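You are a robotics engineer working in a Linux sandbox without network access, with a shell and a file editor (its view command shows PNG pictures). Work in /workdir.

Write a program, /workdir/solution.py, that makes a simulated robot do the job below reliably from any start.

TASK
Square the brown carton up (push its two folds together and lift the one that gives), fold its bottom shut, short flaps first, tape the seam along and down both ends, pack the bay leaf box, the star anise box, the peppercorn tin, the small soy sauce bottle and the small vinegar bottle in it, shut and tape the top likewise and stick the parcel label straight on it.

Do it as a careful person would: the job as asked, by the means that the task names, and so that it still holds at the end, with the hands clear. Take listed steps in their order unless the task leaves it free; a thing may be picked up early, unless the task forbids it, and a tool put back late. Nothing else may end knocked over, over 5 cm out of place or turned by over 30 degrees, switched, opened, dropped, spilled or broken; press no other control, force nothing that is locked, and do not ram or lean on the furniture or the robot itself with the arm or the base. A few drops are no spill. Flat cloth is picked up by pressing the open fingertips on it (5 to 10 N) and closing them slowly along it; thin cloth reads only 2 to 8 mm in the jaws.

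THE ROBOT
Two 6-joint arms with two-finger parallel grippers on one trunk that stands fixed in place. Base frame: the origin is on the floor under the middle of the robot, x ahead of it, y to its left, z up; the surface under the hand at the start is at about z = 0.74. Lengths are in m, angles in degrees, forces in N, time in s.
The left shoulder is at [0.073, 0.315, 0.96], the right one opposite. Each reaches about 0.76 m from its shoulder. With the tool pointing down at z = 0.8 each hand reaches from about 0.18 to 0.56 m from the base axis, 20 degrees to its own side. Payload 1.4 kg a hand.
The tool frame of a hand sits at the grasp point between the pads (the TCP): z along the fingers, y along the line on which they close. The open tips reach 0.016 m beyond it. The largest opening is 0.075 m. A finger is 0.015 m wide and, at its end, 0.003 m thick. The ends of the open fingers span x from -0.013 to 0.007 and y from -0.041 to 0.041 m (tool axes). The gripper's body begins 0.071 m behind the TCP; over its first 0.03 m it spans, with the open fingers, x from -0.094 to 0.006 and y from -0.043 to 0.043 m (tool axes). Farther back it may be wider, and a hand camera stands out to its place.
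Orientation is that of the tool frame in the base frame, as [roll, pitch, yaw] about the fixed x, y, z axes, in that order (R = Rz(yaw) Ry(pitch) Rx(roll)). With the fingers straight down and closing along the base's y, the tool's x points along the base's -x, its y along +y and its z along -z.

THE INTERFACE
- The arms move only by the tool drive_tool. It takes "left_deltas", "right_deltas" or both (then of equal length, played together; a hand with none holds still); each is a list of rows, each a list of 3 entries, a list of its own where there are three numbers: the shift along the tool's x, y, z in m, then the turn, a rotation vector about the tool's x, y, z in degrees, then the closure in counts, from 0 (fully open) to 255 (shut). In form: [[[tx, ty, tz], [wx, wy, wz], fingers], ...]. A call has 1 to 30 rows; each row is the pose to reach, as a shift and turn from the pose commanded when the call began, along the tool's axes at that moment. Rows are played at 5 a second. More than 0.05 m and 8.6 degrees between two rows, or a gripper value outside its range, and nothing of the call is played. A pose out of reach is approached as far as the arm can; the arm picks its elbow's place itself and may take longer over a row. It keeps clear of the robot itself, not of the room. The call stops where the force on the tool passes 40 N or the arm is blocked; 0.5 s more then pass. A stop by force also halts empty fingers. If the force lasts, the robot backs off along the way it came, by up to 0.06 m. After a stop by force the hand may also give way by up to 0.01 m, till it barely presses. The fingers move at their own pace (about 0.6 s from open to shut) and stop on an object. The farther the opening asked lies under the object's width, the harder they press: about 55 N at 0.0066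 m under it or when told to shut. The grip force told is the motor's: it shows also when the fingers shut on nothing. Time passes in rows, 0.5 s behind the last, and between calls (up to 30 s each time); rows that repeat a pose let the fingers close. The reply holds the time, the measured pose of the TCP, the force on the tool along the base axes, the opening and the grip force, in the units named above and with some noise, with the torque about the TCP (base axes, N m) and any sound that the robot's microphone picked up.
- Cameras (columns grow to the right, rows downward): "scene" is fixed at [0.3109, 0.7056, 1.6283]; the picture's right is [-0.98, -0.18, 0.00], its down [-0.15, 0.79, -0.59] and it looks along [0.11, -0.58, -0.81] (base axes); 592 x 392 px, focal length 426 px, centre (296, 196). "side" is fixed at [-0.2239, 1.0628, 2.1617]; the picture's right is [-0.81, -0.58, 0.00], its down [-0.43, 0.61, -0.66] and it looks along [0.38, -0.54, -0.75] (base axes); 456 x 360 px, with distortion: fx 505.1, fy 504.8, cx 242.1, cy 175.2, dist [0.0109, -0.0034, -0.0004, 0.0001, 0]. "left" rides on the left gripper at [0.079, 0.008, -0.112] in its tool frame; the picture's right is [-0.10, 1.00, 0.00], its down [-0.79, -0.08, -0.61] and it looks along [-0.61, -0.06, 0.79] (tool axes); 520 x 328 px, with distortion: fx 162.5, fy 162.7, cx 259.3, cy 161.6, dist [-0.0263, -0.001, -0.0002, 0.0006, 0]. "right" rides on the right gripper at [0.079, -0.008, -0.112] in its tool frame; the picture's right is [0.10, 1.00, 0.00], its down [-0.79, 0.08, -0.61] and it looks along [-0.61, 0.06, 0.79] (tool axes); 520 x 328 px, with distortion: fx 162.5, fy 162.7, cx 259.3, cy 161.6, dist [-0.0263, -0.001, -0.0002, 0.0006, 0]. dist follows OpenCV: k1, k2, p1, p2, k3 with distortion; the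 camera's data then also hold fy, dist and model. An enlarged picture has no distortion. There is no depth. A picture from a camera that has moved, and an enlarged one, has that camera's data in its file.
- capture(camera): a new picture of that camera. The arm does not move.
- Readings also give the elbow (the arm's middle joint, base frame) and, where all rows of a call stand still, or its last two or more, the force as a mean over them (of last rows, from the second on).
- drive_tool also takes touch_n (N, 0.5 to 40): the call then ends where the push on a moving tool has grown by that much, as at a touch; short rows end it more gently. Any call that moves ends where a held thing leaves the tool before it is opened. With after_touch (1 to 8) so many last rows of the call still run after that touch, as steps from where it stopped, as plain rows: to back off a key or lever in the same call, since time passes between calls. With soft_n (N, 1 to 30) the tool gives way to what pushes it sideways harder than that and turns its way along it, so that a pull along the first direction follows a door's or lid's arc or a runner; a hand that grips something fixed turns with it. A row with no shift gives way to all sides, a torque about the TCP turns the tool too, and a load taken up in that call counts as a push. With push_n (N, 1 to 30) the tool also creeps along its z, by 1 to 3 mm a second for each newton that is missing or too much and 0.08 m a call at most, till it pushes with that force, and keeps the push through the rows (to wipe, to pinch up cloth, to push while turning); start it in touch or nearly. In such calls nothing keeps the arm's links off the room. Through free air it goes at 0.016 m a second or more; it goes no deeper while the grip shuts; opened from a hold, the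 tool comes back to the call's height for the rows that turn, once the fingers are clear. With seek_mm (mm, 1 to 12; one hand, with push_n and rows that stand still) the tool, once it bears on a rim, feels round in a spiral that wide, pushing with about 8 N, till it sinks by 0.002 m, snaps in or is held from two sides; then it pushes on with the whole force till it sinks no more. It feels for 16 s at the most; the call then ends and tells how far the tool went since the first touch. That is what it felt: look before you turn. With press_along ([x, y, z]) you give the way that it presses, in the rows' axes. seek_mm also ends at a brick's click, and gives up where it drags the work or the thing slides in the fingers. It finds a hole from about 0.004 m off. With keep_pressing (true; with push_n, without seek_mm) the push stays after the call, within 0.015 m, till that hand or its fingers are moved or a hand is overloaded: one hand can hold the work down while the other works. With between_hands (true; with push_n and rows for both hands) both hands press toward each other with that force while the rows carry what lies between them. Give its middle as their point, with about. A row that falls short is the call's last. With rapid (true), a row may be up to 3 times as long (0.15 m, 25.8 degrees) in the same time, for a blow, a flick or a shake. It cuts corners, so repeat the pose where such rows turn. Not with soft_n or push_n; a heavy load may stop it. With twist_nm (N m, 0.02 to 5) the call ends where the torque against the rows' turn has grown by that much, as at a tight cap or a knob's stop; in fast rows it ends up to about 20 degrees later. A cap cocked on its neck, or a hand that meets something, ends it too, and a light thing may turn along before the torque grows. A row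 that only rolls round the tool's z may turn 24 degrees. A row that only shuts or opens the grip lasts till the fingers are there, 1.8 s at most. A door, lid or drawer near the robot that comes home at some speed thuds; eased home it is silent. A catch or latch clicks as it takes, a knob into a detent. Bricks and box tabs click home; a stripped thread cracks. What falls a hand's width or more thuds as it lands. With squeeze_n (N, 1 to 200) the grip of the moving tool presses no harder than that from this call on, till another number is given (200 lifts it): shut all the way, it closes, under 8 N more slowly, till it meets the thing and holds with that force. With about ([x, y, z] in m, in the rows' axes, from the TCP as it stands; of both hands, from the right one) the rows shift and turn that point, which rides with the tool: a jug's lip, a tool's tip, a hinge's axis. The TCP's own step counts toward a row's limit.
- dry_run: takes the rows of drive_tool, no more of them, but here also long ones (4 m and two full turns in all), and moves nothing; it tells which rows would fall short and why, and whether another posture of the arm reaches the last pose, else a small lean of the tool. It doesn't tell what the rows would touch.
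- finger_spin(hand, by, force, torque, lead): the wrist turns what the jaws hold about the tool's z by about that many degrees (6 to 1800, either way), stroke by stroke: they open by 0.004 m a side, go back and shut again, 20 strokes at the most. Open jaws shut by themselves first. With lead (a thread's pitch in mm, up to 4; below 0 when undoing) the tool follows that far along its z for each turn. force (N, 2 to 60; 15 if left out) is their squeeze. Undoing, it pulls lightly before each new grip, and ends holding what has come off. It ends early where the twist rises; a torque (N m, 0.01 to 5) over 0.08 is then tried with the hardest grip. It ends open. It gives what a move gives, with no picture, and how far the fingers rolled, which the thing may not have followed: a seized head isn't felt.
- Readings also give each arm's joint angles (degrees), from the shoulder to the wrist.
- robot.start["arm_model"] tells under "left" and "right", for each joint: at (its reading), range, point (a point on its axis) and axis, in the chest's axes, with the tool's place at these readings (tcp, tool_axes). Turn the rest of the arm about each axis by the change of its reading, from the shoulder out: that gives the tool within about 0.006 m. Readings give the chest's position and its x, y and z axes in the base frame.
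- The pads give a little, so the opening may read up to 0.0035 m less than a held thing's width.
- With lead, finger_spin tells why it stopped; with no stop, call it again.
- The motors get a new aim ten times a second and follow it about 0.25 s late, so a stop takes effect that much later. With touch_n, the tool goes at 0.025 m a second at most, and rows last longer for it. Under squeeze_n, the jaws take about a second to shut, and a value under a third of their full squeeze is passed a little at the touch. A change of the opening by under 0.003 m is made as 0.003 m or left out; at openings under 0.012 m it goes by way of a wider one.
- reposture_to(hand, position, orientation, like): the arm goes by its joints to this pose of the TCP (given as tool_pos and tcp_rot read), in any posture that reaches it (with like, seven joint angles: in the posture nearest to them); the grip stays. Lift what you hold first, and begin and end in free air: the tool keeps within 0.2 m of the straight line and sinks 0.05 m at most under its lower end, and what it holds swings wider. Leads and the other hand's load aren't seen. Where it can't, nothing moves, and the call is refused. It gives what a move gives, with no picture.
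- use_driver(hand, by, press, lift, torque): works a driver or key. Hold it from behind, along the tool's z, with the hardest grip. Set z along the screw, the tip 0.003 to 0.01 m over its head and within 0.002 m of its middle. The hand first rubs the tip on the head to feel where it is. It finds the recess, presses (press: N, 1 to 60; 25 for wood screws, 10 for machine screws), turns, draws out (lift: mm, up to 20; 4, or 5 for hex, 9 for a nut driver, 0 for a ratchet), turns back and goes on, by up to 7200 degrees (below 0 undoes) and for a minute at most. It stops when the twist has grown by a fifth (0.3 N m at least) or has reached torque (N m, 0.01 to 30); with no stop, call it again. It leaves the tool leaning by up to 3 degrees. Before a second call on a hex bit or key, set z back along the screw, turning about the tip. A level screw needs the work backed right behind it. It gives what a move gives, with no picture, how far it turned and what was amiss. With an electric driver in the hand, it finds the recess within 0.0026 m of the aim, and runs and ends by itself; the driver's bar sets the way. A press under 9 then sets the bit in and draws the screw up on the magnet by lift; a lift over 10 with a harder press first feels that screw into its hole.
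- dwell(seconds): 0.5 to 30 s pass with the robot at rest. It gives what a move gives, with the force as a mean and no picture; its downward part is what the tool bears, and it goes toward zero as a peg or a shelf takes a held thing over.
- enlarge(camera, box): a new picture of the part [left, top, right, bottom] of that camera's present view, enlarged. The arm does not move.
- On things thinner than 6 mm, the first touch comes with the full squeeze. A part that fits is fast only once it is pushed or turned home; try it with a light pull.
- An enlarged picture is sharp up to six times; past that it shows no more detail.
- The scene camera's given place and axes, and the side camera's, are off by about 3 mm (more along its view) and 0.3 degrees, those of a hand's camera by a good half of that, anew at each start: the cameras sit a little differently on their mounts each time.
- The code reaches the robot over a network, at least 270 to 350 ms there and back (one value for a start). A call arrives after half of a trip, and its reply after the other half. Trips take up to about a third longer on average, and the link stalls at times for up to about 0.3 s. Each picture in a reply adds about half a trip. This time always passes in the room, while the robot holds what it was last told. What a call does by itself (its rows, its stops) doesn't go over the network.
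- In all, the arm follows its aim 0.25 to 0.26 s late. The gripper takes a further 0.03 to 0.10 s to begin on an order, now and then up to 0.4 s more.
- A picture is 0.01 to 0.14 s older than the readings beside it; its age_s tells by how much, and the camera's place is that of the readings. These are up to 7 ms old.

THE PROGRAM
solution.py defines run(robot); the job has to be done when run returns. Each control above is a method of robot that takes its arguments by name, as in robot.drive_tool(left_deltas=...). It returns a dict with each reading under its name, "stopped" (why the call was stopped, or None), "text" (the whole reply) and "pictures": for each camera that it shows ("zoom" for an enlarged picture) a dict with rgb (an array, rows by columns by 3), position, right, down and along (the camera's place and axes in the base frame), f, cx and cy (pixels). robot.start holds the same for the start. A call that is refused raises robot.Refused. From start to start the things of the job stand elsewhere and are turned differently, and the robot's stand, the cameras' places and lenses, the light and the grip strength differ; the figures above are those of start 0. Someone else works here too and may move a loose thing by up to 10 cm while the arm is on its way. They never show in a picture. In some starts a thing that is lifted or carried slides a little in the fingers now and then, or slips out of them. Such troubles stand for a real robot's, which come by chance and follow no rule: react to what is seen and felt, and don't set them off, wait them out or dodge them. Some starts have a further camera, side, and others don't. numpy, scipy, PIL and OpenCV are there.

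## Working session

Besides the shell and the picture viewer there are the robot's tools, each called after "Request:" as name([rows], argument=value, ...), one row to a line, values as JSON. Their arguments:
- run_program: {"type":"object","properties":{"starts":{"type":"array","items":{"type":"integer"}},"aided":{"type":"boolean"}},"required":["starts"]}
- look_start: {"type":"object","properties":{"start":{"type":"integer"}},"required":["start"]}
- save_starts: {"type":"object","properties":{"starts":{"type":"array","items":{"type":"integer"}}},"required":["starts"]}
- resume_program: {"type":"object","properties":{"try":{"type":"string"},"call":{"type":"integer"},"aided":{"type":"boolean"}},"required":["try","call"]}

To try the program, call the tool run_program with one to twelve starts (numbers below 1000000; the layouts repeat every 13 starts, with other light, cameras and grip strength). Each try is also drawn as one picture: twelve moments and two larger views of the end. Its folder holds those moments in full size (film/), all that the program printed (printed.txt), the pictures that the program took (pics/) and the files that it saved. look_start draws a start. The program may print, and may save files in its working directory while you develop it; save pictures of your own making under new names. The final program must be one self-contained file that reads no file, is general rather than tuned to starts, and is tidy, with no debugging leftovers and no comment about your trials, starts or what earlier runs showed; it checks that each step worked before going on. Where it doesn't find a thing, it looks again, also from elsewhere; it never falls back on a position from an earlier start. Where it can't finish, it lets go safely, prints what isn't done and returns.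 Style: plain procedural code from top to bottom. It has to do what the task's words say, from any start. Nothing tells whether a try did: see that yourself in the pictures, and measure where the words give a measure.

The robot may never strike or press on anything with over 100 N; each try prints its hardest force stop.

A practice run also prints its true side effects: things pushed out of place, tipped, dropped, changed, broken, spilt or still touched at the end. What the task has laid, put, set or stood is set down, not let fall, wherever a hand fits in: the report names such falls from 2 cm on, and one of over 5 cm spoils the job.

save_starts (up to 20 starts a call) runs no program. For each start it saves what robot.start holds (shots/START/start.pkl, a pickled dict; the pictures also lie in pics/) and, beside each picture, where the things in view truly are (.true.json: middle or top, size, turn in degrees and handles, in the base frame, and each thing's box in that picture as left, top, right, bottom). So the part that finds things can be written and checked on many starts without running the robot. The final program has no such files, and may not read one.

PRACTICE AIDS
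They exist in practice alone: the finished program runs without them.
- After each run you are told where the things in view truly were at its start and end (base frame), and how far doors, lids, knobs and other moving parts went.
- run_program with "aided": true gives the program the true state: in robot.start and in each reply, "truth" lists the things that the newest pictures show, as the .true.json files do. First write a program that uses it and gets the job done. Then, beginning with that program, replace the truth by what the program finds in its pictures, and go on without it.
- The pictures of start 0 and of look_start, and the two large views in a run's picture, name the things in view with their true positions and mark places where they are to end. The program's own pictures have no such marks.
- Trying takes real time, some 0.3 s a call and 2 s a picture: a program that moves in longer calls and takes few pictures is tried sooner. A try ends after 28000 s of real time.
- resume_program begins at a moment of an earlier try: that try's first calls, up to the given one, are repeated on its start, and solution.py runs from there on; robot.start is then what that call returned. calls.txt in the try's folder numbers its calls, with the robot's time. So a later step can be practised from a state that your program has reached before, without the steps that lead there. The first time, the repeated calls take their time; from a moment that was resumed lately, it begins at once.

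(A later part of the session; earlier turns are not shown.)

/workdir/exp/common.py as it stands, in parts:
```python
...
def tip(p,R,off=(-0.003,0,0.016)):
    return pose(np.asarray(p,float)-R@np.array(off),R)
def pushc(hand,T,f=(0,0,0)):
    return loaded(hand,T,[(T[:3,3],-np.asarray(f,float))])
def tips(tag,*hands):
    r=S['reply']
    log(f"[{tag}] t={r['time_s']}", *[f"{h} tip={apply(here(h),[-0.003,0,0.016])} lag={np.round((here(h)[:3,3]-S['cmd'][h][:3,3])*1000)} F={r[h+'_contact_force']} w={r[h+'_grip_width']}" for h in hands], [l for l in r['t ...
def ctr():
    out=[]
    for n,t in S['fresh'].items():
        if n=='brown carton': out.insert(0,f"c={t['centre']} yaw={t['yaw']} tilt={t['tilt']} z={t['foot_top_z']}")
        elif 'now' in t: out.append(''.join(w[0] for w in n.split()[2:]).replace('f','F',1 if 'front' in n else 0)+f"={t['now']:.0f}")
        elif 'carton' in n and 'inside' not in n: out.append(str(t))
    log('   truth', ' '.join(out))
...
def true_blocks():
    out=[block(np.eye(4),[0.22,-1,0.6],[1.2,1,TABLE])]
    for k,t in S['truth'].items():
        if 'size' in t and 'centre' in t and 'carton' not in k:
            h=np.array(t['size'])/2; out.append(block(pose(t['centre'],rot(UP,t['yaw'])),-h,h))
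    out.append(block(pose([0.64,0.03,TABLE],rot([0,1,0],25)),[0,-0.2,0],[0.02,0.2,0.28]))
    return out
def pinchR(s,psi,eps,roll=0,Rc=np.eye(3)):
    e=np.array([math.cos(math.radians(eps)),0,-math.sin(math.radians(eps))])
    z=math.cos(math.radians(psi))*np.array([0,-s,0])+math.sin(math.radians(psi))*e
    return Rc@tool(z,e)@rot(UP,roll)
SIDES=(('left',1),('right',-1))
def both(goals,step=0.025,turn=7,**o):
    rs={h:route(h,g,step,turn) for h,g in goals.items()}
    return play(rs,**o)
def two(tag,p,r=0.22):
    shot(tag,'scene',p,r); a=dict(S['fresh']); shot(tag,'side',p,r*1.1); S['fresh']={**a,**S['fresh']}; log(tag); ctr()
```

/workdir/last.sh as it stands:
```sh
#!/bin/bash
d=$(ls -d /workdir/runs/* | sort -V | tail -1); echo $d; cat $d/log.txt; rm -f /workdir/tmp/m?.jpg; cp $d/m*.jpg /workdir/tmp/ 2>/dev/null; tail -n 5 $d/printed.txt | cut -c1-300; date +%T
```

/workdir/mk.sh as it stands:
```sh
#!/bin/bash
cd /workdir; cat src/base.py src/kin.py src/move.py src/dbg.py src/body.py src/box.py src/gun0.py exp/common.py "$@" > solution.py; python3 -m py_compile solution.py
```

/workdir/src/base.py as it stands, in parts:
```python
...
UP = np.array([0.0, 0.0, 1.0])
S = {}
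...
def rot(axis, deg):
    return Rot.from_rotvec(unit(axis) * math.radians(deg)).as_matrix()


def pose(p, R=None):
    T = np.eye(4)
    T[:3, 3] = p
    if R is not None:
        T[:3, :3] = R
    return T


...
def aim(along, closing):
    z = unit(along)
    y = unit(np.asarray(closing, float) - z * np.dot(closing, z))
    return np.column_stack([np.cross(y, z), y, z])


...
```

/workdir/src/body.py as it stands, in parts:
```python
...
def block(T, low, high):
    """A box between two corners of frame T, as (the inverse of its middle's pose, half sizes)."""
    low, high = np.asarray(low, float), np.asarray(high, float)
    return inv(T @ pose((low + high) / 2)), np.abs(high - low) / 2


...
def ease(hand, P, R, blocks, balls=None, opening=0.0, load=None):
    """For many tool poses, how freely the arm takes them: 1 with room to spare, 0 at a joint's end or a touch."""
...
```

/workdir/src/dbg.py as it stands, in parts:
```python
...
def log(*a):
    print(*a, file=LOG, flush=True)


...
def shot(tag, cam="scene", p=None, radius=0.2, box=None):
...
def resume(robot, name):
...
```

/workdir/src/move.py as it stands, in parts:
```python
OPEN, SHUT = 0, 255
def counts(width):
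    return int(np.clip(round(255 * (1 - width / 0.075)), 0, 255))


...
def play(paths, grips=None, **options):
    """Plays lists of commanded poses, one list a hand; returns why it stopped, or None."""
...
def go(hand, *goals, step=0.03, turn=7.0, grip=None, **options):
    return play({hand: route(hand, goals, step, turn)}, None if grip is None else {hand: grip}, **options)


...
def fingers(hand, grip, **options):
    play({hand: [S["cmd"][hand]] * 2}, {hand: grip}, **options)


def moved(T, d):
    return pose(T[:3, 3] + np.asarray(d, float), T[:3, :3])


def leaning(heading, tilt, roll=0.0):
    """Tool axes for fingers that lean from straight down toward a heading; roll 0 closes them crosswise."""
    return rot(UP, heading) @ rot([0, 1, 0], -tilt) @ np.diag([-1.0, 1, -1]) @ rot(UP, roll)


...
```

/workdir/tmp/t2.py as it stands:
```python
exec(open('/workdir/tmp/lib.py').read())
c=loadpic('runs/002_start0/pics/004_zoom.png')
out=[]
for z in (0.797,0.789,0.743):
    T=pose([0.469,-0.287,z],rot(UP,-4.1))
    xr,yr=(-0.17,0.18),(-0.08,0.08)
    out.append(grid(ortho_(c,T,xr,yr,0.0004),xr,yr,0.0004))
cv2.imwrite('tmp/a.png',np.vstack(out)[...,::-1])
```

View /workdir/tmp/m0.jpg

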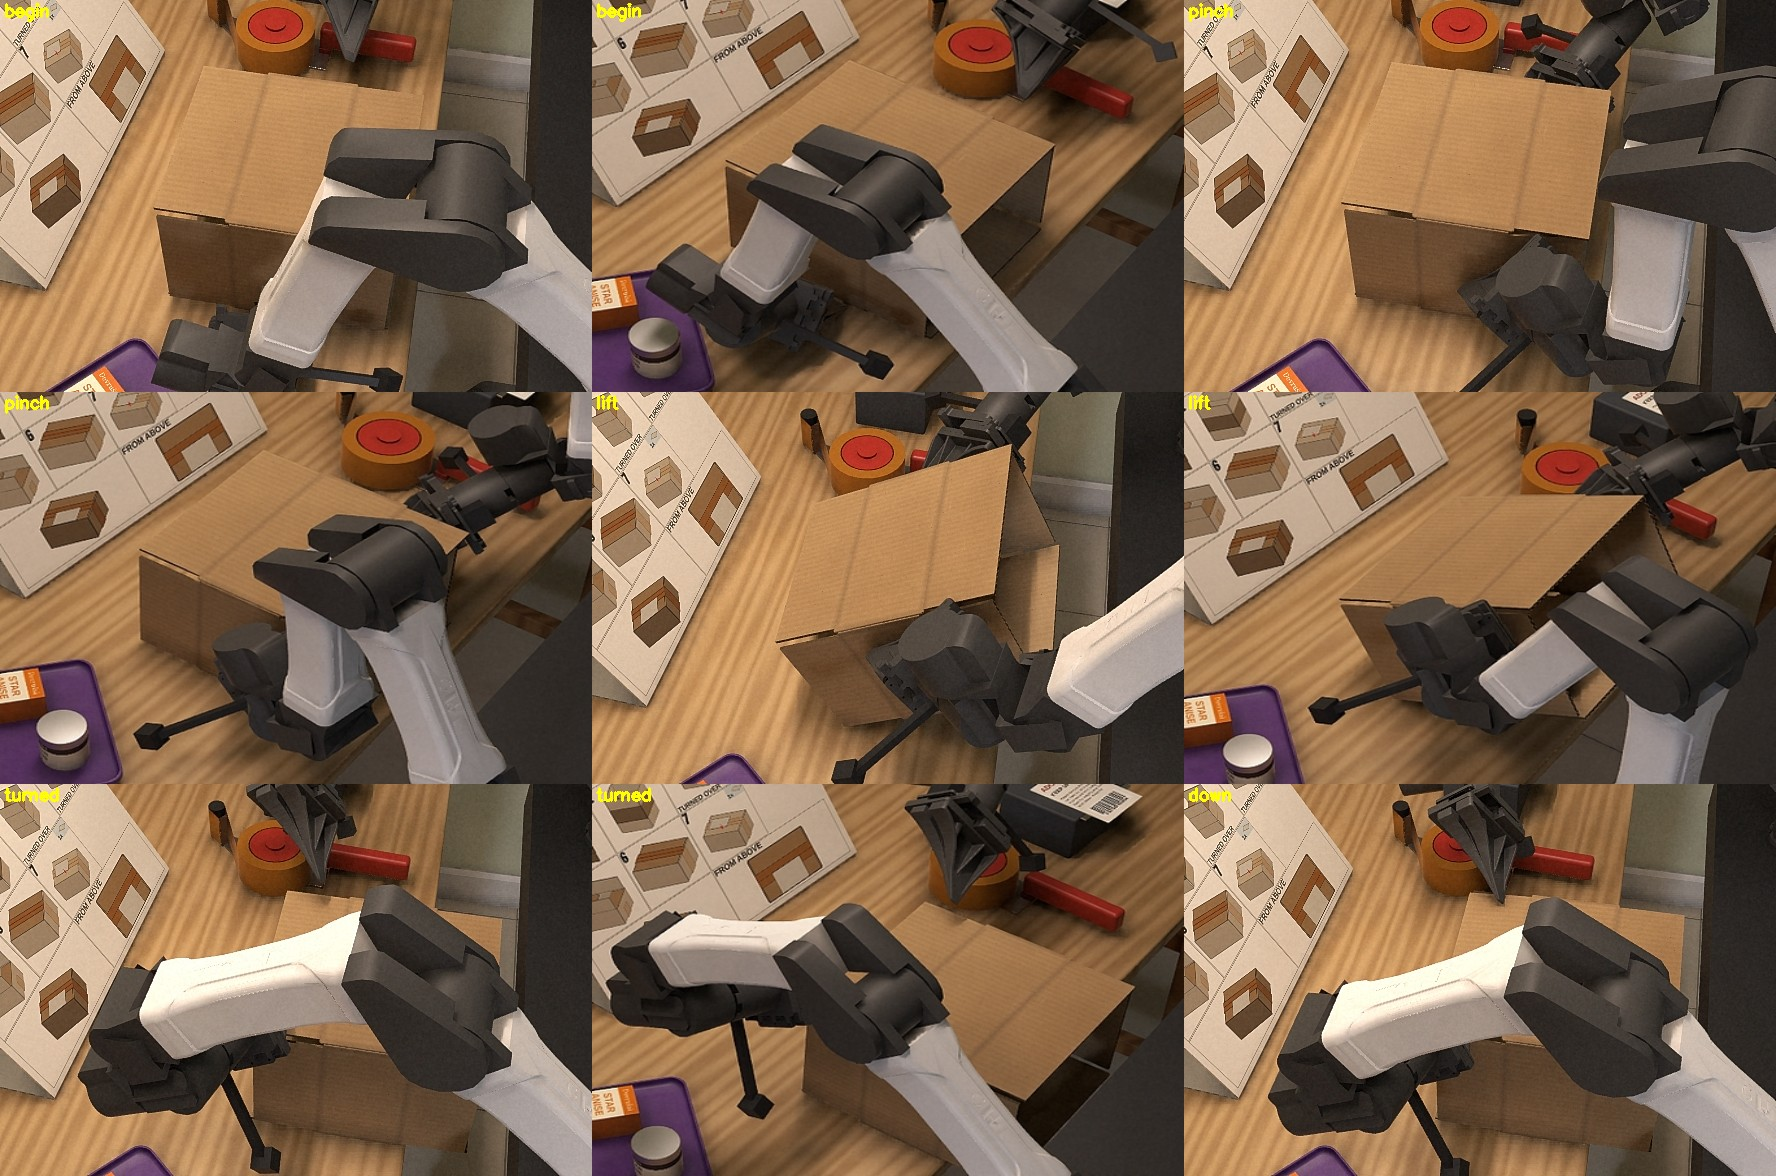

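```bash
cd /workdir; cat > tmp/t7.py <<'EOF'
exec(open('/workdir/tmp/lib.py').read())
f=glob.glob('/workdir/shots/0/pics/*scene.true.json')[0]
d=json.load(open(f)); d=d if isinstance(d,list) else d.get('things',d)
S['truth']={t['name']:t for t in d}
bl=true_blocks()+[block(np.eye(4),[0.2,-0.1135,0.7],[0.6,0.1135,1.06])]
for psi in (25,35,45,55):
 for roll in (0,45,90,135,-45,-90):
  out=[]
  for h,s in (('left',1),):
    for z in (0.82,0.94):
        Ts=[tip([0.39,0.0+s*0.1135,z],pinchR(s,psi,e,s*roll)) for e in range(15,136,15)]
        P=np.array([T[:3,3] for T in Ts]); R=np.array([T[:3,:3] for T in Ts])
        out.append(np.round(np.clip(ease(h,P,R,bl),0,1),1))
  print(psi,roll,*out)
print(pinchR(1,45,90,90))
EOF
python3 tmp/t7.py
```

```text
25 0 [0.  0.  0.9 0.9 0.9 0.9 0.9 0.9 0.7] [0.8 0.9 0.9 0.9 0.9 0.9 0.9 0.7 0. ]
25 45 [0. 0. 0. 0. 0. 0. 0. 0. 0.] [0. 0. 0. 0. 0. 0. 0. 0. 0.]
25 90 [0. 0. 0. 0. 0. 0. 0. 0. 0.] [0. 0. 0. 0. 0. 0. 0. 0. 0.]
25 135 [0. 0. 0. 0. 0. 0. 0. 0. 0.] [0. 0. 0. 0. 0. 0. 0. 0. 0.]
25 -45 [0.  0.3 0.8 0.9 0.9 0.9 0.9 0.9 0.6] [0.9 0.9 0.9 0.9 0.9 0.9 0.9 0.6 0. ]
25 -90 [0.  0.6 1.  1.  1.  1.  1.  0.7 0. ] [1.  1.  1.  1.  1.  1.  1.  0.7 0. ]
35 0 [0.  0.  0.4 0.4 0.4 0.4 0.4 0.4 0.2] [0.4 0.4 0.4 0.4 0.4 0.4 0.4 0.2 0. ]
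35 45 [0. 0. 0. 0. 0. 0. 0. 0. 0.] [0. 0. 0. 0. 0. 0. 0. 0. 0.]
35 90 [0. 0. 0. 0. 0. 0. 0. 0. 0.] [0. 0. 0. 0. 0. 0. 0. 0. 0.]
35 135 [0. 0. 0. 0. 0. 0. 0. 0. 0.] [0. 0. 0. 0. 0. 0. 0. 0. 0.]
35 -45 [0.  0.7 0.7 0.7 0.7 0.7 0.7 0.7 0.1] [0.7 0.7 0.7 0.7 0.7 0.7 0.7 0.2 0. ]
35 -90 [0.  0.9 0.9 0.9 0.9 0.9 0.9 0.9 0.3] [0.9 0.9 0.9 0.9 0.9 0.9 0.9 0.3 0. ]
45 0 [0. 0. 0. 0. 0. 0. 0. 0. 0.] [0. 0. 0. 0. 0. 0. 0. 0. 0.]
45 45 [0. 0. 0. 0. 0. 0. 0. 0. 0.] [0. 0. 0. 0. 0. 0. 0. 0. 0.]
45 90 [0. 0. 0. 0. 0. 0. 0. 0. 0.] [0. 0. 0. 0. 0. 0. 0. 0. 0.]
45 135 [0. 0. 0. 0. 0. 0. 0. 0. 0.] [0. 0. 0. 0. 0. 0. 0. 0. 0.]
45 -45 [0. 0. 0. 0. 0. 0. 0. 0. 0.] [0. 0. 0. 0. 0. 0. 0. 0. 0.]
45 -90 [0.  0.9 0.9 0.9 0.9 0.9 0.9 0.9 0. ] [0.9 0.9 0.9 0.9 0.9 0.9 0.9 0.  0. ]
55 0 [0. 0. 0. 0. 0. 0. 0. 0. 0.] [0. 0. 0. 0. 0. 0. 0. 0. 0.]
55 45 [0. 0. 0. 0. 0. 0. 0. 0. 0.] [0. 0. 0. 0. 0. 0. 0. 0. 0.]
55 90 [0. 0. 0. 0. 0. 0. 0. 0. 0.] [0. 0. 0. 0. 0. 0. 0. 0. 0.]
55 135 [0. 0. 0. 0. 0. 0. 0. 0. 0.] [0. 0. 0. 0. 0. 0. 0. 0. 0.]
55 -45 [0. 0. 0. 0. 0. 0. 0. 0. 0.] [0. 0. 0. 0. 0. 0. 0. 0. 0.]
55 -90 [0.  0.9 0.9 0.9 0.9 0.9 0.9 0.9 0. ] [0.9 0.9 0.9 0.9 0.9 0.9 0.8 0.  0. ]
[[ 1.      0.      0.    ]
 [ 0.     -0.7071 -0.7071]
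 [-0.      0.7071 -0.7071]]
```

```bash
cd /workdir; cat > exp/t1.py <<'EOF'

def run(robot):
    resume(robot,'021_start0')
    c=np.array([0.423,0.033,0.8185])
    both({h:[moved(S['cmd'][h],[0,s*0.02,0.06])] for h,s in SIDES})
    def P(s,u,v,z,psi,eps): return tip(c+[u,s*v,z],pinchR(s,psi,eps,-90*s))
    U=-0.025
    both({h:[P(s,U,0.15,0.08,42,40),P(s,U,0.135,0.0,42,40)] for h,s in SIDES}); tips('near','left','right')
    both({h:[P(s,U,0.118,0.0,42,40)] for h,s in SIDES},0.005); tips('touch','left','right')
    F=6
    def Q(h,s,u,z,psi,eps): return pushc(h,P(s,u,0.1135,z,psi,eps),[0,-s*F,0.5])
    both({h:[Q(h,s,U,0,42,40)] for h,s in SIDES},0.005); tips('pinch','left','right')
    two('pinch',c)
    both({h:[Q(h,s,U,0.12,42,40)] for h,s in SIDES},0.01); tips('lift','left','right')
    two('lift',c+[0,0,0.05])
    play({h:[Q(h,s,U,0.12,42-10*a/70,40+a) for a in np.arange(5,71,5)] for h,s in SIDES}); tips('turned','left','right')
    two('turned',c+[0,0,0.05])
    both({h:[Q(h,s,U,0.07,32,110)] for h,s in SIDES},0.005); tips('down','left','right')
    two('down',c+[0,0,0.05])
    both({h:[P(s,U,0.114,0.07,32,110),P(s,U,0.135,0.07,32,110)] for h,s in SIDES},0.005); tips('free','left','right')
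    robot.dwell(seconds=2)
    two('free',c+[0,0,0.05])
EOF
./mk.sh exp/t1.py
```

```text
(no output)
```

Request:
resume_program(try="021_start0", call=40, aided=true)

```text
start 0: the program ran to its end; ended at 234 s after 19 calls; force stops 0; side effects: none; picture: runs/024_start0/film.png
truly, at the start (base frame, m): brown carton middle [0.419, 0.047, 0.742], turned -91.0 degrees; bay leaf box middle [0.67, 0.404, 0.76], turned 139.0 degrees; brown carton inside top [0.375, 0.048, 0.818], turned -91.0 degrees; star anise box middle [0.585, 0.306, 0.764], turned 139.0 degrees; peppercorn tin middle [0.497, 0.33, 0.772], turned 139.0 degrees; small soy sauce bottle middle [0.633, 0.49, 0.784], turned 139.0 degrees; small vinegar bottle middle [0.564, 0.41, 0.784], turned 139.0 degrees; parcel label middle [0.461, -0.459, 0.815], turned -94.0 degrees; label feeder middle [0.487, -0.461, 0.777], turned -94.0 degrees; red tape gun middle [0.469, -0.287, 0.769], turned -4.0 degrees; brown carton right bottom flap middle [0.33, -0.136, 0.744], turned to -0.0 degrees (shut 90.0, open 0.0); brown carton back bottom flap middle [0.327, -0.101, 0.751], turned to 0.0 degrees (shut 90.0, open 0.0); brown carton back wall middle [0.416, -0.103, 0.751], turned to 178.0 degrees (shut 90.0, open 0.0); brown carton back top flap middle [0.504, -0.105, 0.751], turned to 0.0 degrees (shut 90.0, open 0.0)
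truly, at the end (base frame, m): brown carton middle [0.422, 0.03, 0.887], turned -62.0 degrees; bay leaf box middle [0.67, 0.404, 0.76], turned 139.0 degrees; star anise box middle [0.585, 0.306, 0.764], turned 139.0 degrees; peppercorn tin middle [0.497, 0.33, 0.772], turned 139.0 degrees; small soy sauce bottle middle [0.633, 0.49, 0.784], turned 139.0 degrees; small vinegar bottle middle [0.564, 0.41, 0.784], turned 139.0 degrees; parcel label middle [0.461, -0.459, 0.815], turned -94.0 degrees; brown carton right top flap middle [0.412, -0.13, 0.815], turned to 0.0 degrees (shut 90.0, open 0.0); brown carton left bottom flap middle [0.456, 0.147, 0.814], turned to -0.0 degrees (shut 90.0, open 0.0); brown carton left wall middle [0.381, 0.107, 0.814], turned to 70.9 degrees (shut 90.0, open 0.0); brown carton front top flap middle [0.344, -0.012, 0.887], turned to 0.4 degrees (shut 90.0, open 0.0); brown carton right wall middle [0.486, -0.09, 0.815], turned to 70.9 degrees (shut 90.0, open 0.0); brown carton front bottom flap middle [0.5, 0.072, 0.887], turned to 0.3 degrees (shut 90.0, open 0.0); brown carton left top flap middle [0.306, 0.067, 0.814], turned to -0.0 degrees (shut 90.0, open 0.0); brown carton back top flap middle [0.367, -0.055, 0.742], turned to 1.0 degrees (shut 90.0, open 0.0); brown carton right bottom flap middle [0.561, -0.05, 0.815], turned to 0.0 degrees (shut 90.0, open 0.0)
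truly, parts that move: brown carton right bottom flap turns from 90 (shut) to 0 (open) degrees: -0 at the start, -0 to -0 on the way, 0 at the end; brown carton back bottom flap turns from 90 (shut) to 0 (open) degrees: 0 at the start, 0 to 0 on the way, 0 at the end; brown carton back wall turns from 90 (shut) to 0 (open) degrees: 178 at the start, 89.9 to 178 on the way, 105.5 at the end; brown carton back top flap turns from 90 (shut) to 0 (open) degrees: 0 at the start, 0 to 1 on the way, 1 at the end; brown carton left wall turns from 90 (shut) to 0 (open) degrees: 90.1 at the start, 70.9 to 90.1 on the way, 70.9 at the end; brown carton left bottom flap turns from 90 (shut) to 0 (open) degrees: -0 at the start, -0 to -0 on the way, -0 at the end; brown carton right wall turns from 90 (shut) to 0 (open) degrees: 90.1 at the start, 70.9 to 90.1 on the way, 70.9 at the end; brown carton left top flap turns from 90 (shut) to 0 (open) degrees: -0 at the start, -0 to -0 on the way, -0 at the end
```

```bash
cd /workdir; ./last.sh
```

```text
/workdir/runs/024_start0
resumed at 203.2 state of 191.8
[near] t=207.7 left tip=[0.3986 0.1691 0.823 ] lag=[1. 1. 4.] F=[-0.4, 1.9, 3.4] w=0.0 right tip=[ 0.4008 -0.1021  0.822 ] lag=[ 3. -0.  3.] F=[1.4, -1.2, 1.4] w=0.0 
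[touch] t=209.5 left tip=[0.3981 0.1512 0.821 ] lag=[0. 0. 2.] F=[-3.3, 2.4, 4.1] w=0.0 right tip=[ 0.3955 -0.0869  0.8182] lag=[-2. -2. -0.] F=[-1.6, -0.9, 2.3] w=0.0 
[pinch] t=211.7 left tip=[0.3965 0.1426 0.8234] lag=[ 7. 12. -4.] F=[-0.4, 6.3, 1.6] w=0.0 right tip=[ 0.3964 -0.0791  0.8217] lag=[  4. -16. -10.] F=[-0.2, -5.8, 0.5] w=0.0 
pinch
   truth c=[0.425, 0.033, 0.742] yaw=-90.0 tilt=0 z=[0.74, 0.744] lw=87 rw=87 rbf=0 lbf=-0 ltf=-0 rtf=0 bw=93 Fbf=0 bbf=0
[lift] t=216.5 left tip=[0.393  0.1434 0.9324] lag=[  4.  13. -15.] F=[0.0, 3.4, -4.1] w=0.0 right tip=[ 0.3942 -0.0785  0.9373] lag=[  4. -15. -14.] F=[-0.4, -3.0, -2.0] w=0.0 
lift
   truth c=[0.34, 0.036, 0.936] yaw=-81.0 tilt=129 z=[0.892, 0.981] lw=72 rw=72 lbf=0 rbf=0 ltf=-0 rtf=0 Fbf=0 bw=108
[turned] t=221.4 left tip=[0.395  0.1319 0.949 ] lag=[-2. -0.  0.] F=[-4.6, -2.2, -0.1] w=0.0 right tip=[ 0.3922 -0.0665  0.9499] lag=[-3.  1.  1.] F=[-7.2, 0.9, 0.1] w=0.0 
turned
   truth c=[0.426, 0.022, 0.89] yaw=-62.0 tilt=180 z=[0.888, 0.892] Ftf=0 lw=74 Fbf=0 lbf=-0 rtf=0 rw=74 ltf=-0 rbf=0 btf=1
[down] t=225.6 left tip=[0.3976 0.1318 0.9015] lag=[ 1. -0.  3.] F=[-0.4, -0.2, 2.5] w=0.0 right tip=[ 0.3958 -0.0665  0.9034] lag=[1. 1. 5.] F=[-0.4, 0.2, 1.1] w=0.0 
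down
   truth c=[0.426, 0.022, 0.89] yaw=-62.0 tilt=180 z=[0.888, 0.892] Ftf=0 lw=74 lbf=-0 rtf=0 Fbf=0 rw=74 ltf=-0 btf=1 bw=106
[free] t=229.6 left tip=[0.3983 0.1641 0.891 ] lag=[ 0. -4.  2.] F=[-4.7, -2.0, 0.8] w=0.0 right tip=[ 0.3964 -0.0993  0.8917] lag=[-2.  3.  3.] F=[-4.3, 0.6, 0.3] w=0.0 
free
   truth c=[0.422, 0.03, 0.887] yaw=-62.0 tilt=180 z=[0.885, 0.889] rtf=0 lbf=-0 lw=71 Ftf=0 rw=71 Fbf=0 ltf=-0 btf=1 rbf=0
13:04:48
```

View /workdir/tmp/m0.jpg

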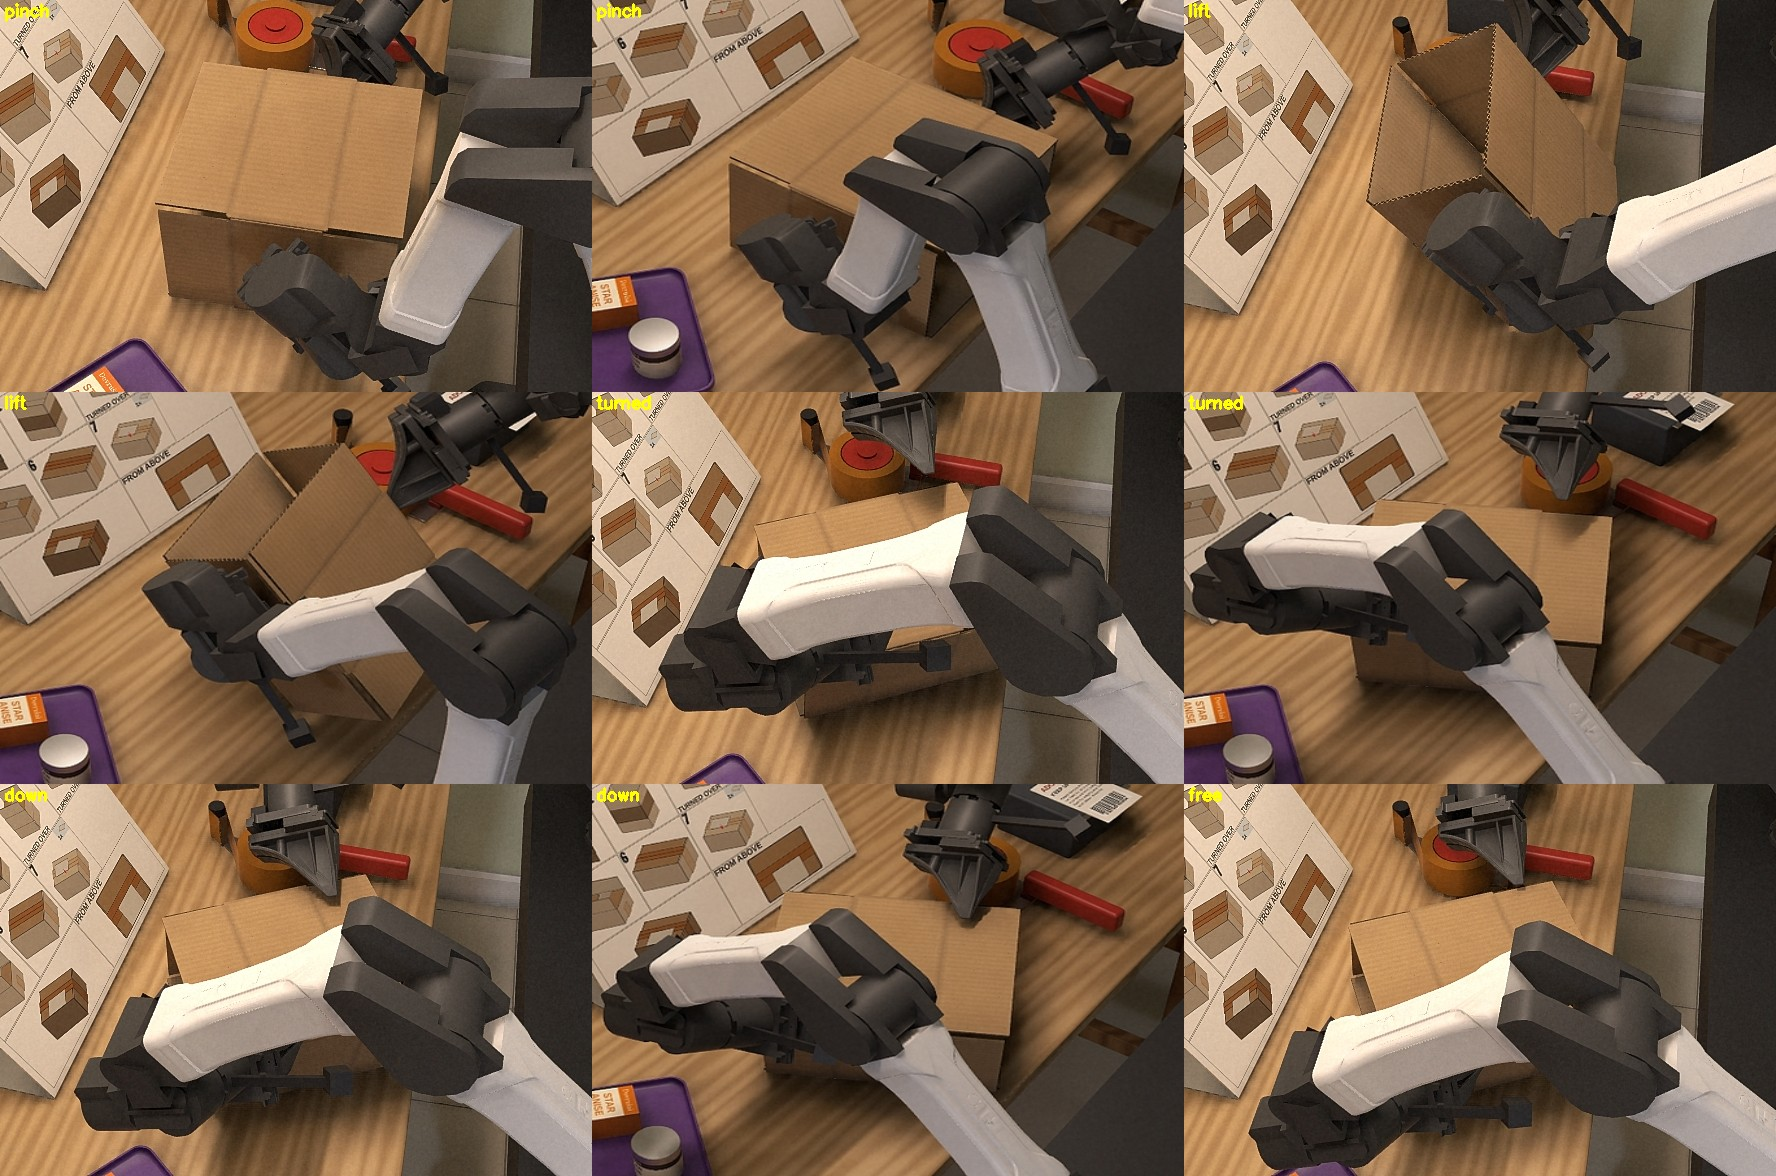

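```bash
cd /workdir
cat > tmp/t7.py <<'EOF'
exec(open('/workdir/tmp/lib.py').read())
f=glob.glob('/workdir/shots/0/pics/*scene.true.json')[0]
d=json.load(open(f)); d=d if isinstance(d,list) else d.get('things',d)
S['truth']={t['name']:t for t in d}
bl=true_blocks()
def flapgrip(hinge,eps,beta,flip,along=0,r=0.05,yaw=0):
    Rz=rot(UP,yaw)
    e=Rz@np.array([math.cos(math.radians(eps)),0,-math.sin(math.radians(eps))]); v=Rz@np.array([0,1.,0]); n=np.cross(e,v)
    z=math.cos(math.radians(beta))*e+math.sin(math.radians(beta))*v
    return pose(np.asarray(hinge)-r*e+along*v,aim(z,flip*n))
for x in (0.34,0.40,0.47):
 for h,s in SIDES:
  for beta in (0,20,40,60):
   for flip in (1,-1):
    Ts=[flapgrip([x,0.03,0.895],e,-s*beta,flip) for e in (0,15,30,45)]+[flapgrip([x+0.07,0.03,0.96],e,-s*beta,flip) for e in (45,60,75,90,105,120)]+[flapgrip([x+0.14,0.03,0.917],e,-s*beta,flip) for e in (60,75,90,105)]
    P=np.array([T[:3,3] for T in Ts]); R=np.array([T[:3,:3] for T in Ts])
    sc=np.round(np.clip(ease(h,P,R,bl,opening=0.03),0,1),1)
    if h=='left' and sc.max()>0: print(x,h,beta,flip,sc[:4],sc[4:10],sc[10:])
EOF
python3 tmp/t7.py
```

```text
0.34 left 0 1 [0.  0.4 1.  1. ] [1.  1.  0.5 0.  0.  0. ] [1.  0.5 0.  0. ]
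0.34 left 20 1 [0.  0.6 1.  1. ] [1.  1.  1.  0.3 0.  0. ] [1. 1. 0. 0.]
0.34 left 20 -1 [0.  0.3 0.  0. ] [0.1 0.  0.  0.  0.  0. ] [0.3 0.2 0.3 0. ]
0.34 left 40 1 [0.  0.3 1.  1. ] [1.  1.  1.  1.  0.1 0. ] [1. 1. 1. 0.]
0.34 left 40 -1 [0.  0.  0.5 0.2] [0.5 0.3 0.2 0.2 0.3 0. ] [0.6 0.4 0.4 0.5]
0.34 left 60 1 [0.  0.  0.5 1. ] [1.  1.  1.  1.  1.  0.7] [1. 1. 1. 1.]
0.34 left 60 -1 [0.  0.  0.8 0.3] [0.6 0.2 0.  0.  0.  0. ] [0.5 0.3 0.1 0.1]
0.4 left 0 1 [0. 1. 1. 1.] [1. 1. 0. 0. 0. 0.] [1. 0. 0. 0.]
0.4 left 0 -1 [0.  0.3 0.  0. ] [0. 0. 0. 0. 0. 0.] [0.  0.1 0.  0. ]
0.4 left 20 1 [0. 1. 1. 1.] [1. 1. 1. 0. 0. 0.] [1.  0.6 0.  0. ]
0.4 left 20 -1 [0.  0.9 0.4 0. ] [0.4 0.2 0.2 0.3 0.  0. ] [0.5 0.5 0.  0. ]
0.4 left 40 1 [0.  0.7 1.  1. ] [1. 1. 1. 1. 0. 0.] [1. 1. 0. 0.]
0.4 left 40 -1 [0.  0.2 0.9 0.5] [0.8 0.5 0.4 0.4 0.  0. ] [0.7 0.6 0.6 0. ]
0.4 left 60 1 [0. 0. 1. 1.] [1. 1. 1. 1. 1. 0.] [1. 1. 1. 0.]
0.4 left 60 -1 [0.  0.1 1.  0.6] [0.8 0.4 0.2 0.1 0.  0.1] [0.6 0.4 0.3 0.3]
0.47 left 0 1 [0.1 1.  1.  1. ] [1.  0.5 0.  0.  0.  0. ] [0. 0. 0. 0.]
0.47 left 0 -1 [0.  0.8 0.1 0. ] [0.1 0.  0.  0.  0.  0. ] [0.3 0.  0.  0. ]
0.47 left 20 1 [0. 1. 1. 1.] [1. 1. 0. 0. 0. 0.] [1. 0. 0. 0.]
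0.47 left 20 -1 [0.  1.  0.8 0.4] [0.7 0.5 0.5 0.  0.  0. ] [0.7 0.  0.  0. ]
0.47 left 40 1 [0. 1. 1. 1.] [1. 1. 1. 0. 0. 0.] [1. 0. 0. 0.]
0.47 left 40 -1 [0.  0.9 1.  0.8] [0.9 0.7 0.6 0.  0.  0. ] [0.9 0.6 0.  0. ]
0.47 left 60 1 [0.  0.6 1.  1. ] [1.  1.  1.  0.4 0.  0. ] [1. 1. 0. 0.]
0.47 left 60 -1 [0.  1.  1.  0.8] [0.9 0.6 0.4 0.3 0.  0. ] [0.8 0.6 0.  0. ]
```

```bash
cd /workdir; cat >> exp/common.py <<'EOF'
def flapgrip(hinge,eps,beta,flip,along=0,r=0.05,yaw=0):
    Rz=rot(UP,yaw)
    e=Rz@np.array([math.cos(math.radians(eps)),0,-math.sin(math.radians(eps))]); v=Rz@np.array([0,1.,0]); n=np.cross(e,v)
    z=math.cos(math.radians(beta))*e+math.sin(math.radians(beta))*v
    return pose(np.asarray(hinge)-r*e+along*v,aim(z,flip*n))
def one(tag,cam,p,r=0.22):
    shot(tag,cam,p,r); log(tag); ctr()
EOF
cat > exp/t2.py <<'EOF'

def run(robot):
    resume(robot,'021_start0')
    c=np.array([0.423,0.033,0.8185]); H=np.array([0.3725,0.033,0.8953])
    both({'left':[moved(S['cmd']['left'],[0,0.03,0.2])],'right':[pose([0.3,-0.38,0.98],leaning(0,10))]})
    G=flapgrip(H,25,-45,1); G[:3,3]=H+[-0.055,0,0.003]
    go('left',G@pose([0,0,-0.06]),grip=counts(0.05)); one('before','side',c)
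    go('left',G,step=0.01); one('at','side',c)
    fingers('left',SHUT,squeeze_n=20); tips('shut','left'); one('shut','side',c)
    go('left',flapgrip(H+[0,0,0.005],25,-45,1,r=0.055),step=0.01); one('aligned','side',c)
    for x,z,e in ((0.39,0.94,45),(0.42,0.97,70),(0.45,0.97,95),(0.46,0.94,95),(0.47,0.918,90)):
        go('left',flapgrip([x,0.033,z],e,-45,1,r=0.055),step=0.008,turn=3); robot.dwell(seconds=1); tips(f'e{e}','left'); one(f'e{e} z{z}','scene',c+[0,0,0.05])
    fingers('left',counts(0.04)); go('left',S['cmd']['left']@pose([0,0,-0.07])); one('free','scene',c+[0,0,0.05])
EOF
./mk.sh exp/t2.py
```

```text
(no output)
```

Request:
resume_program(try="021_start0", call=40, aided=true)

```text
start 0: the program ran to its end; ended at 249 s after 27 calls; force stops 0; side effects: none; picture: runs/025_start0/film.png
truly, at the start (base frame, m): brown carton middle [0.419, 0.047, 0.742], turned -91.0 degrees; bay leaf box middle [0.67, 0.404, 0.76], turned 139.0 degrees; brown carton inside top [0.375, 0.048, 0.818], turned -91.0 degrees; star anise box middle [0.585, 0.306, 0.764], turned 139.0 degrees; peppercorn tin middle [0.497, 0.33, 0.772], turned 139.0 degrees; small soy sauce bottle middle [0.633, 0.49, 0.784], turned 139.0 degrees; small vinegar bottle middle [0.564, 0.41, 0.784], turned 139.0 degrees; parcel label middle [0.461, -0.459, 0.815], turned -94.0 degrees; label feeder middle [0.487, -0.461, 0.777], turned -94.0 degrees; red tape gun middle [0.469, -0.287, 0.769], turned -4.0 degrees; brown carton right bottom flap middle [0.33, -0.136, 0.744], turned to -0.0 degrees (shut 90.0, open 0.0); brown carton back bottom flap middle [0.327, -0.101, 0.751], turned to 0.0 degrees (shut 90.0, open 0.0); brown carton back wall middle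 [0.416, -0.103, 0.751], turned to 178.0 degrees (shut 90.0, open 0.0); brown carton back top flap middle [0.504, -0.105, 0.751], turned to 0.0 degrees (shut 90.0, open 0.0)
truly, at the end (base frame, m): brown carton middle [0.445, 0.038, 0.742], turned -98.0 degrees; bay leaf box middle [0.67, 0.404, 0.76], turned 139.0 degrees; star anise box middle [0.585, 0.306, 0.764], turned 139.0 degrees; peppercorn tin middle [0.497, 0.33, 0.772], turned 139.0 degrees; small soy sauce bottle middle [0.633, 0.49, 0.784], turned 139.0 degrees; small vinegar bottle middle [0.564, 0.41, 0.784], turned 139.0 degrees; parcel label middle [0.461, -0.459, 0.815], turned -94.0 degrees; brown carton back wall middle [0.434, -0.037, 0.875], turned to 120.5 degrees (shut 90.0, open 0.0); brown carton back top flap middle [0.522, -0.049, 0.875], turned to 0.0 degrees (shut 90.0, open 0.0); brown carton left wall middle [0.455, 0.111, 0.809], turned to 59.5 degrees (shut 90.0, open 0.0); brown carton left top flap middle [0.539, 0.099, 0.809], turned to -0.0 degrees (shut 90.0, open 0.0); brown carton back bottom flap middle [0.346, -0.024, 0.874], turned to 1.6 degrees (shut 90.0, open 0.0); brown carton left bottom flap middle [0.371, 0.123, 0.809], turned to -0.0 degrees (shut 90.0, open 0.0); brown carton front top flap middle [0.533, 0.026, 0.742], turned to 0.1 degrees (shut 90.0, open 0.0); brown carton right wall middle [0.424, -0.11, 0.807], turned to 59.5 degrees (shut 90.0, open 0.0); brown carton front bottom flap middle [0.357, 0.051, 0.743], turned to 1.3 degrees (shut 90.0, open 0.0)
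truly, parts that move: brown carton right bottom flap turns from 90 (shut) to 0 (open) degrees: -0 at the start, -0.6 to -0 on the way, -0.6 at the end; brown carton back bottom flap turns from 90 (shut) to 0 (open) degrees: 0 at the start, 0 to 4.5 on the way, 1.6 at the end; brown carton back wall turns from 90 (shut) to 0 (open) degrees: 178 at the start, 89.9 to 178 on the way, 120.5 at the end; brown carton back top flap turns from 90 (shut) to 0 (open) degrees: 0 at the start, 0 to 0 on the way, 0 at the end; brown carton left wall turns from 90 (shut) to 0 (open) degrees: 90.1 at the start, 50.5 to 90.1 on the way, 59.5 at the end; brown carton left bottom flap turns from 90 (shut) to 0 (open) degrees: -0 at the start, -0 to -0 on the way, -0 at the end; brown carton right wall turns from 90 (shut) to 0 (open) degrees: 90.1 at the start, 50.5 to 90.1 on the way, 59.5 at the end; brown carton left top flap turns from 90 (shut) to 0 (open) degrees: -0 at the start, -0 to -0 on the way, -0 at the end
```

```bash
cd /workdir; ./last.sh
```

```text
/workdir/runs/025_start0
resumed at 203.2 state of 191.8
before
   truth c=[0.423, 0.033, 0.745] yaw=-90.0 tilt=4 z=[0.74, 0.75] bbf=4 lbf=-0 bw=103 lw=77 Fbf=4 rbf=0 btf=0 rw=77 ltf=-0
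at
   truth c=[0.444, 0.038, 0.742] yaw=-98.0 tilt=0 z=[0.74, 0.743] bbf=4 lbf=-0 bw=130 Fbf=1 lw=50 rbf=-1 rw=50 btf=0
[shut] t=218.6 left tip=[0.3252 0.0178 0.8966] lag=[-1. -2.  2.] F=[-0.3, 0.3, -1.0] w=0.0 
shut
   truth c=[0.445, 0.038, 0.742] yaw=-98.0 tilt=0 z=[0.74, 0.743] bbf=2 lbf=-0 bw=121 Fbf=1 rbf=-1 lw=59 rw=59 btf=0 ltf=-0
aligned
   truth c=[0.445, 0.038, 0.742] yaw=-98.0 tilt=0 z=[0.74, 0.743] bbf=2 bw=120 lbf=-0 Fbf=1 rbf=-1 lw=60 rw=60 btf=0
[e45] t=223.7 left tip=[0.3562 0.0199 0.9669] lag=[-1.  0. -5.] F=[-2.0, 0.7, -3.7] w=0.0 
e45 z0.94
   truth c=[0.445, 0.038, 0.742] yaw=-98.0 tilt=0 z=[0.74, 0.743] bbf=2 bw=120 lbf=-0 lw=60 rbf=-1 btf=0 Fbf=1 rw=60 ltf=-0
[e70] t=228.9 left tip=[0.4028 0.0198 1.0144] lag=[-2.  0.  1.] F=[-4.1, 1.8, -2.5] w=0.0 
e70 z0.97
   truth c=[0.445, 0.038, 0.742] yaw=-98.0 tilt=0 z=[0.74, 0.743] bw=120 bbf=2 btf=0 lw=60 lbf=-0 ltf=-0 rw=60 rbf=-1 Fbf=1
[e95] t=234.2 left tip=[0.4526 0.0193 1.0184] lag=[-2. -0.  3.] F=[-7.1, 1.3, -3.9] w=0.0 
e95 z0.97
   truth c=[0.445, 0.038, 0.742] yaw=-98.0 tilt=0 z=[0.74, 0.743] bw=120 btf=0 bbf=2 lw=60 ltf=-0 lbf=-0 rw=60 rtf=0 rbf=-1
[e95] t=238.4 left tip=[0.4622 0.0186 0.9923] lag=[-2. -1.  7.] F=[-2.9, -0.1, 1.1] w=0.0 
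e95 z0.94
   truth c=[0.445, 0.038, 0.742] yaw=-98.0 tilt=0 z=[0.74, 0.743] bw=120 btf=0 bbf=2 lw=60 ltf=-0 lbf=-0 rw=60 rtf=0 rbf=-1
[e90] t=242.4 left tip=[0.4674 0.0186 0.9614] lag=[-2. -1. -3.] F=[-0.7, 1.3, -0.8] w=0.0 
e90 z0.918
   truth c=[0.445, 0.038, 0.742] yaw=-98.0 tilt=0 z=[0.74, 0.743] bw=120 btf=0 bbf=2 lw=60 ltf=-0 lbf=-0 rw=60 rtf=0 Ftf=0
free
   truth c=[0.445, 0.038, 0.742] yaw=-98.0 tilt=0 z=[0.74, 0.743] bw=120 btf=0 lw=60 ltf=-0 bbf=2 lbf=-0 Ftf=0 rw=60 Fbf=1
13:08:18
```

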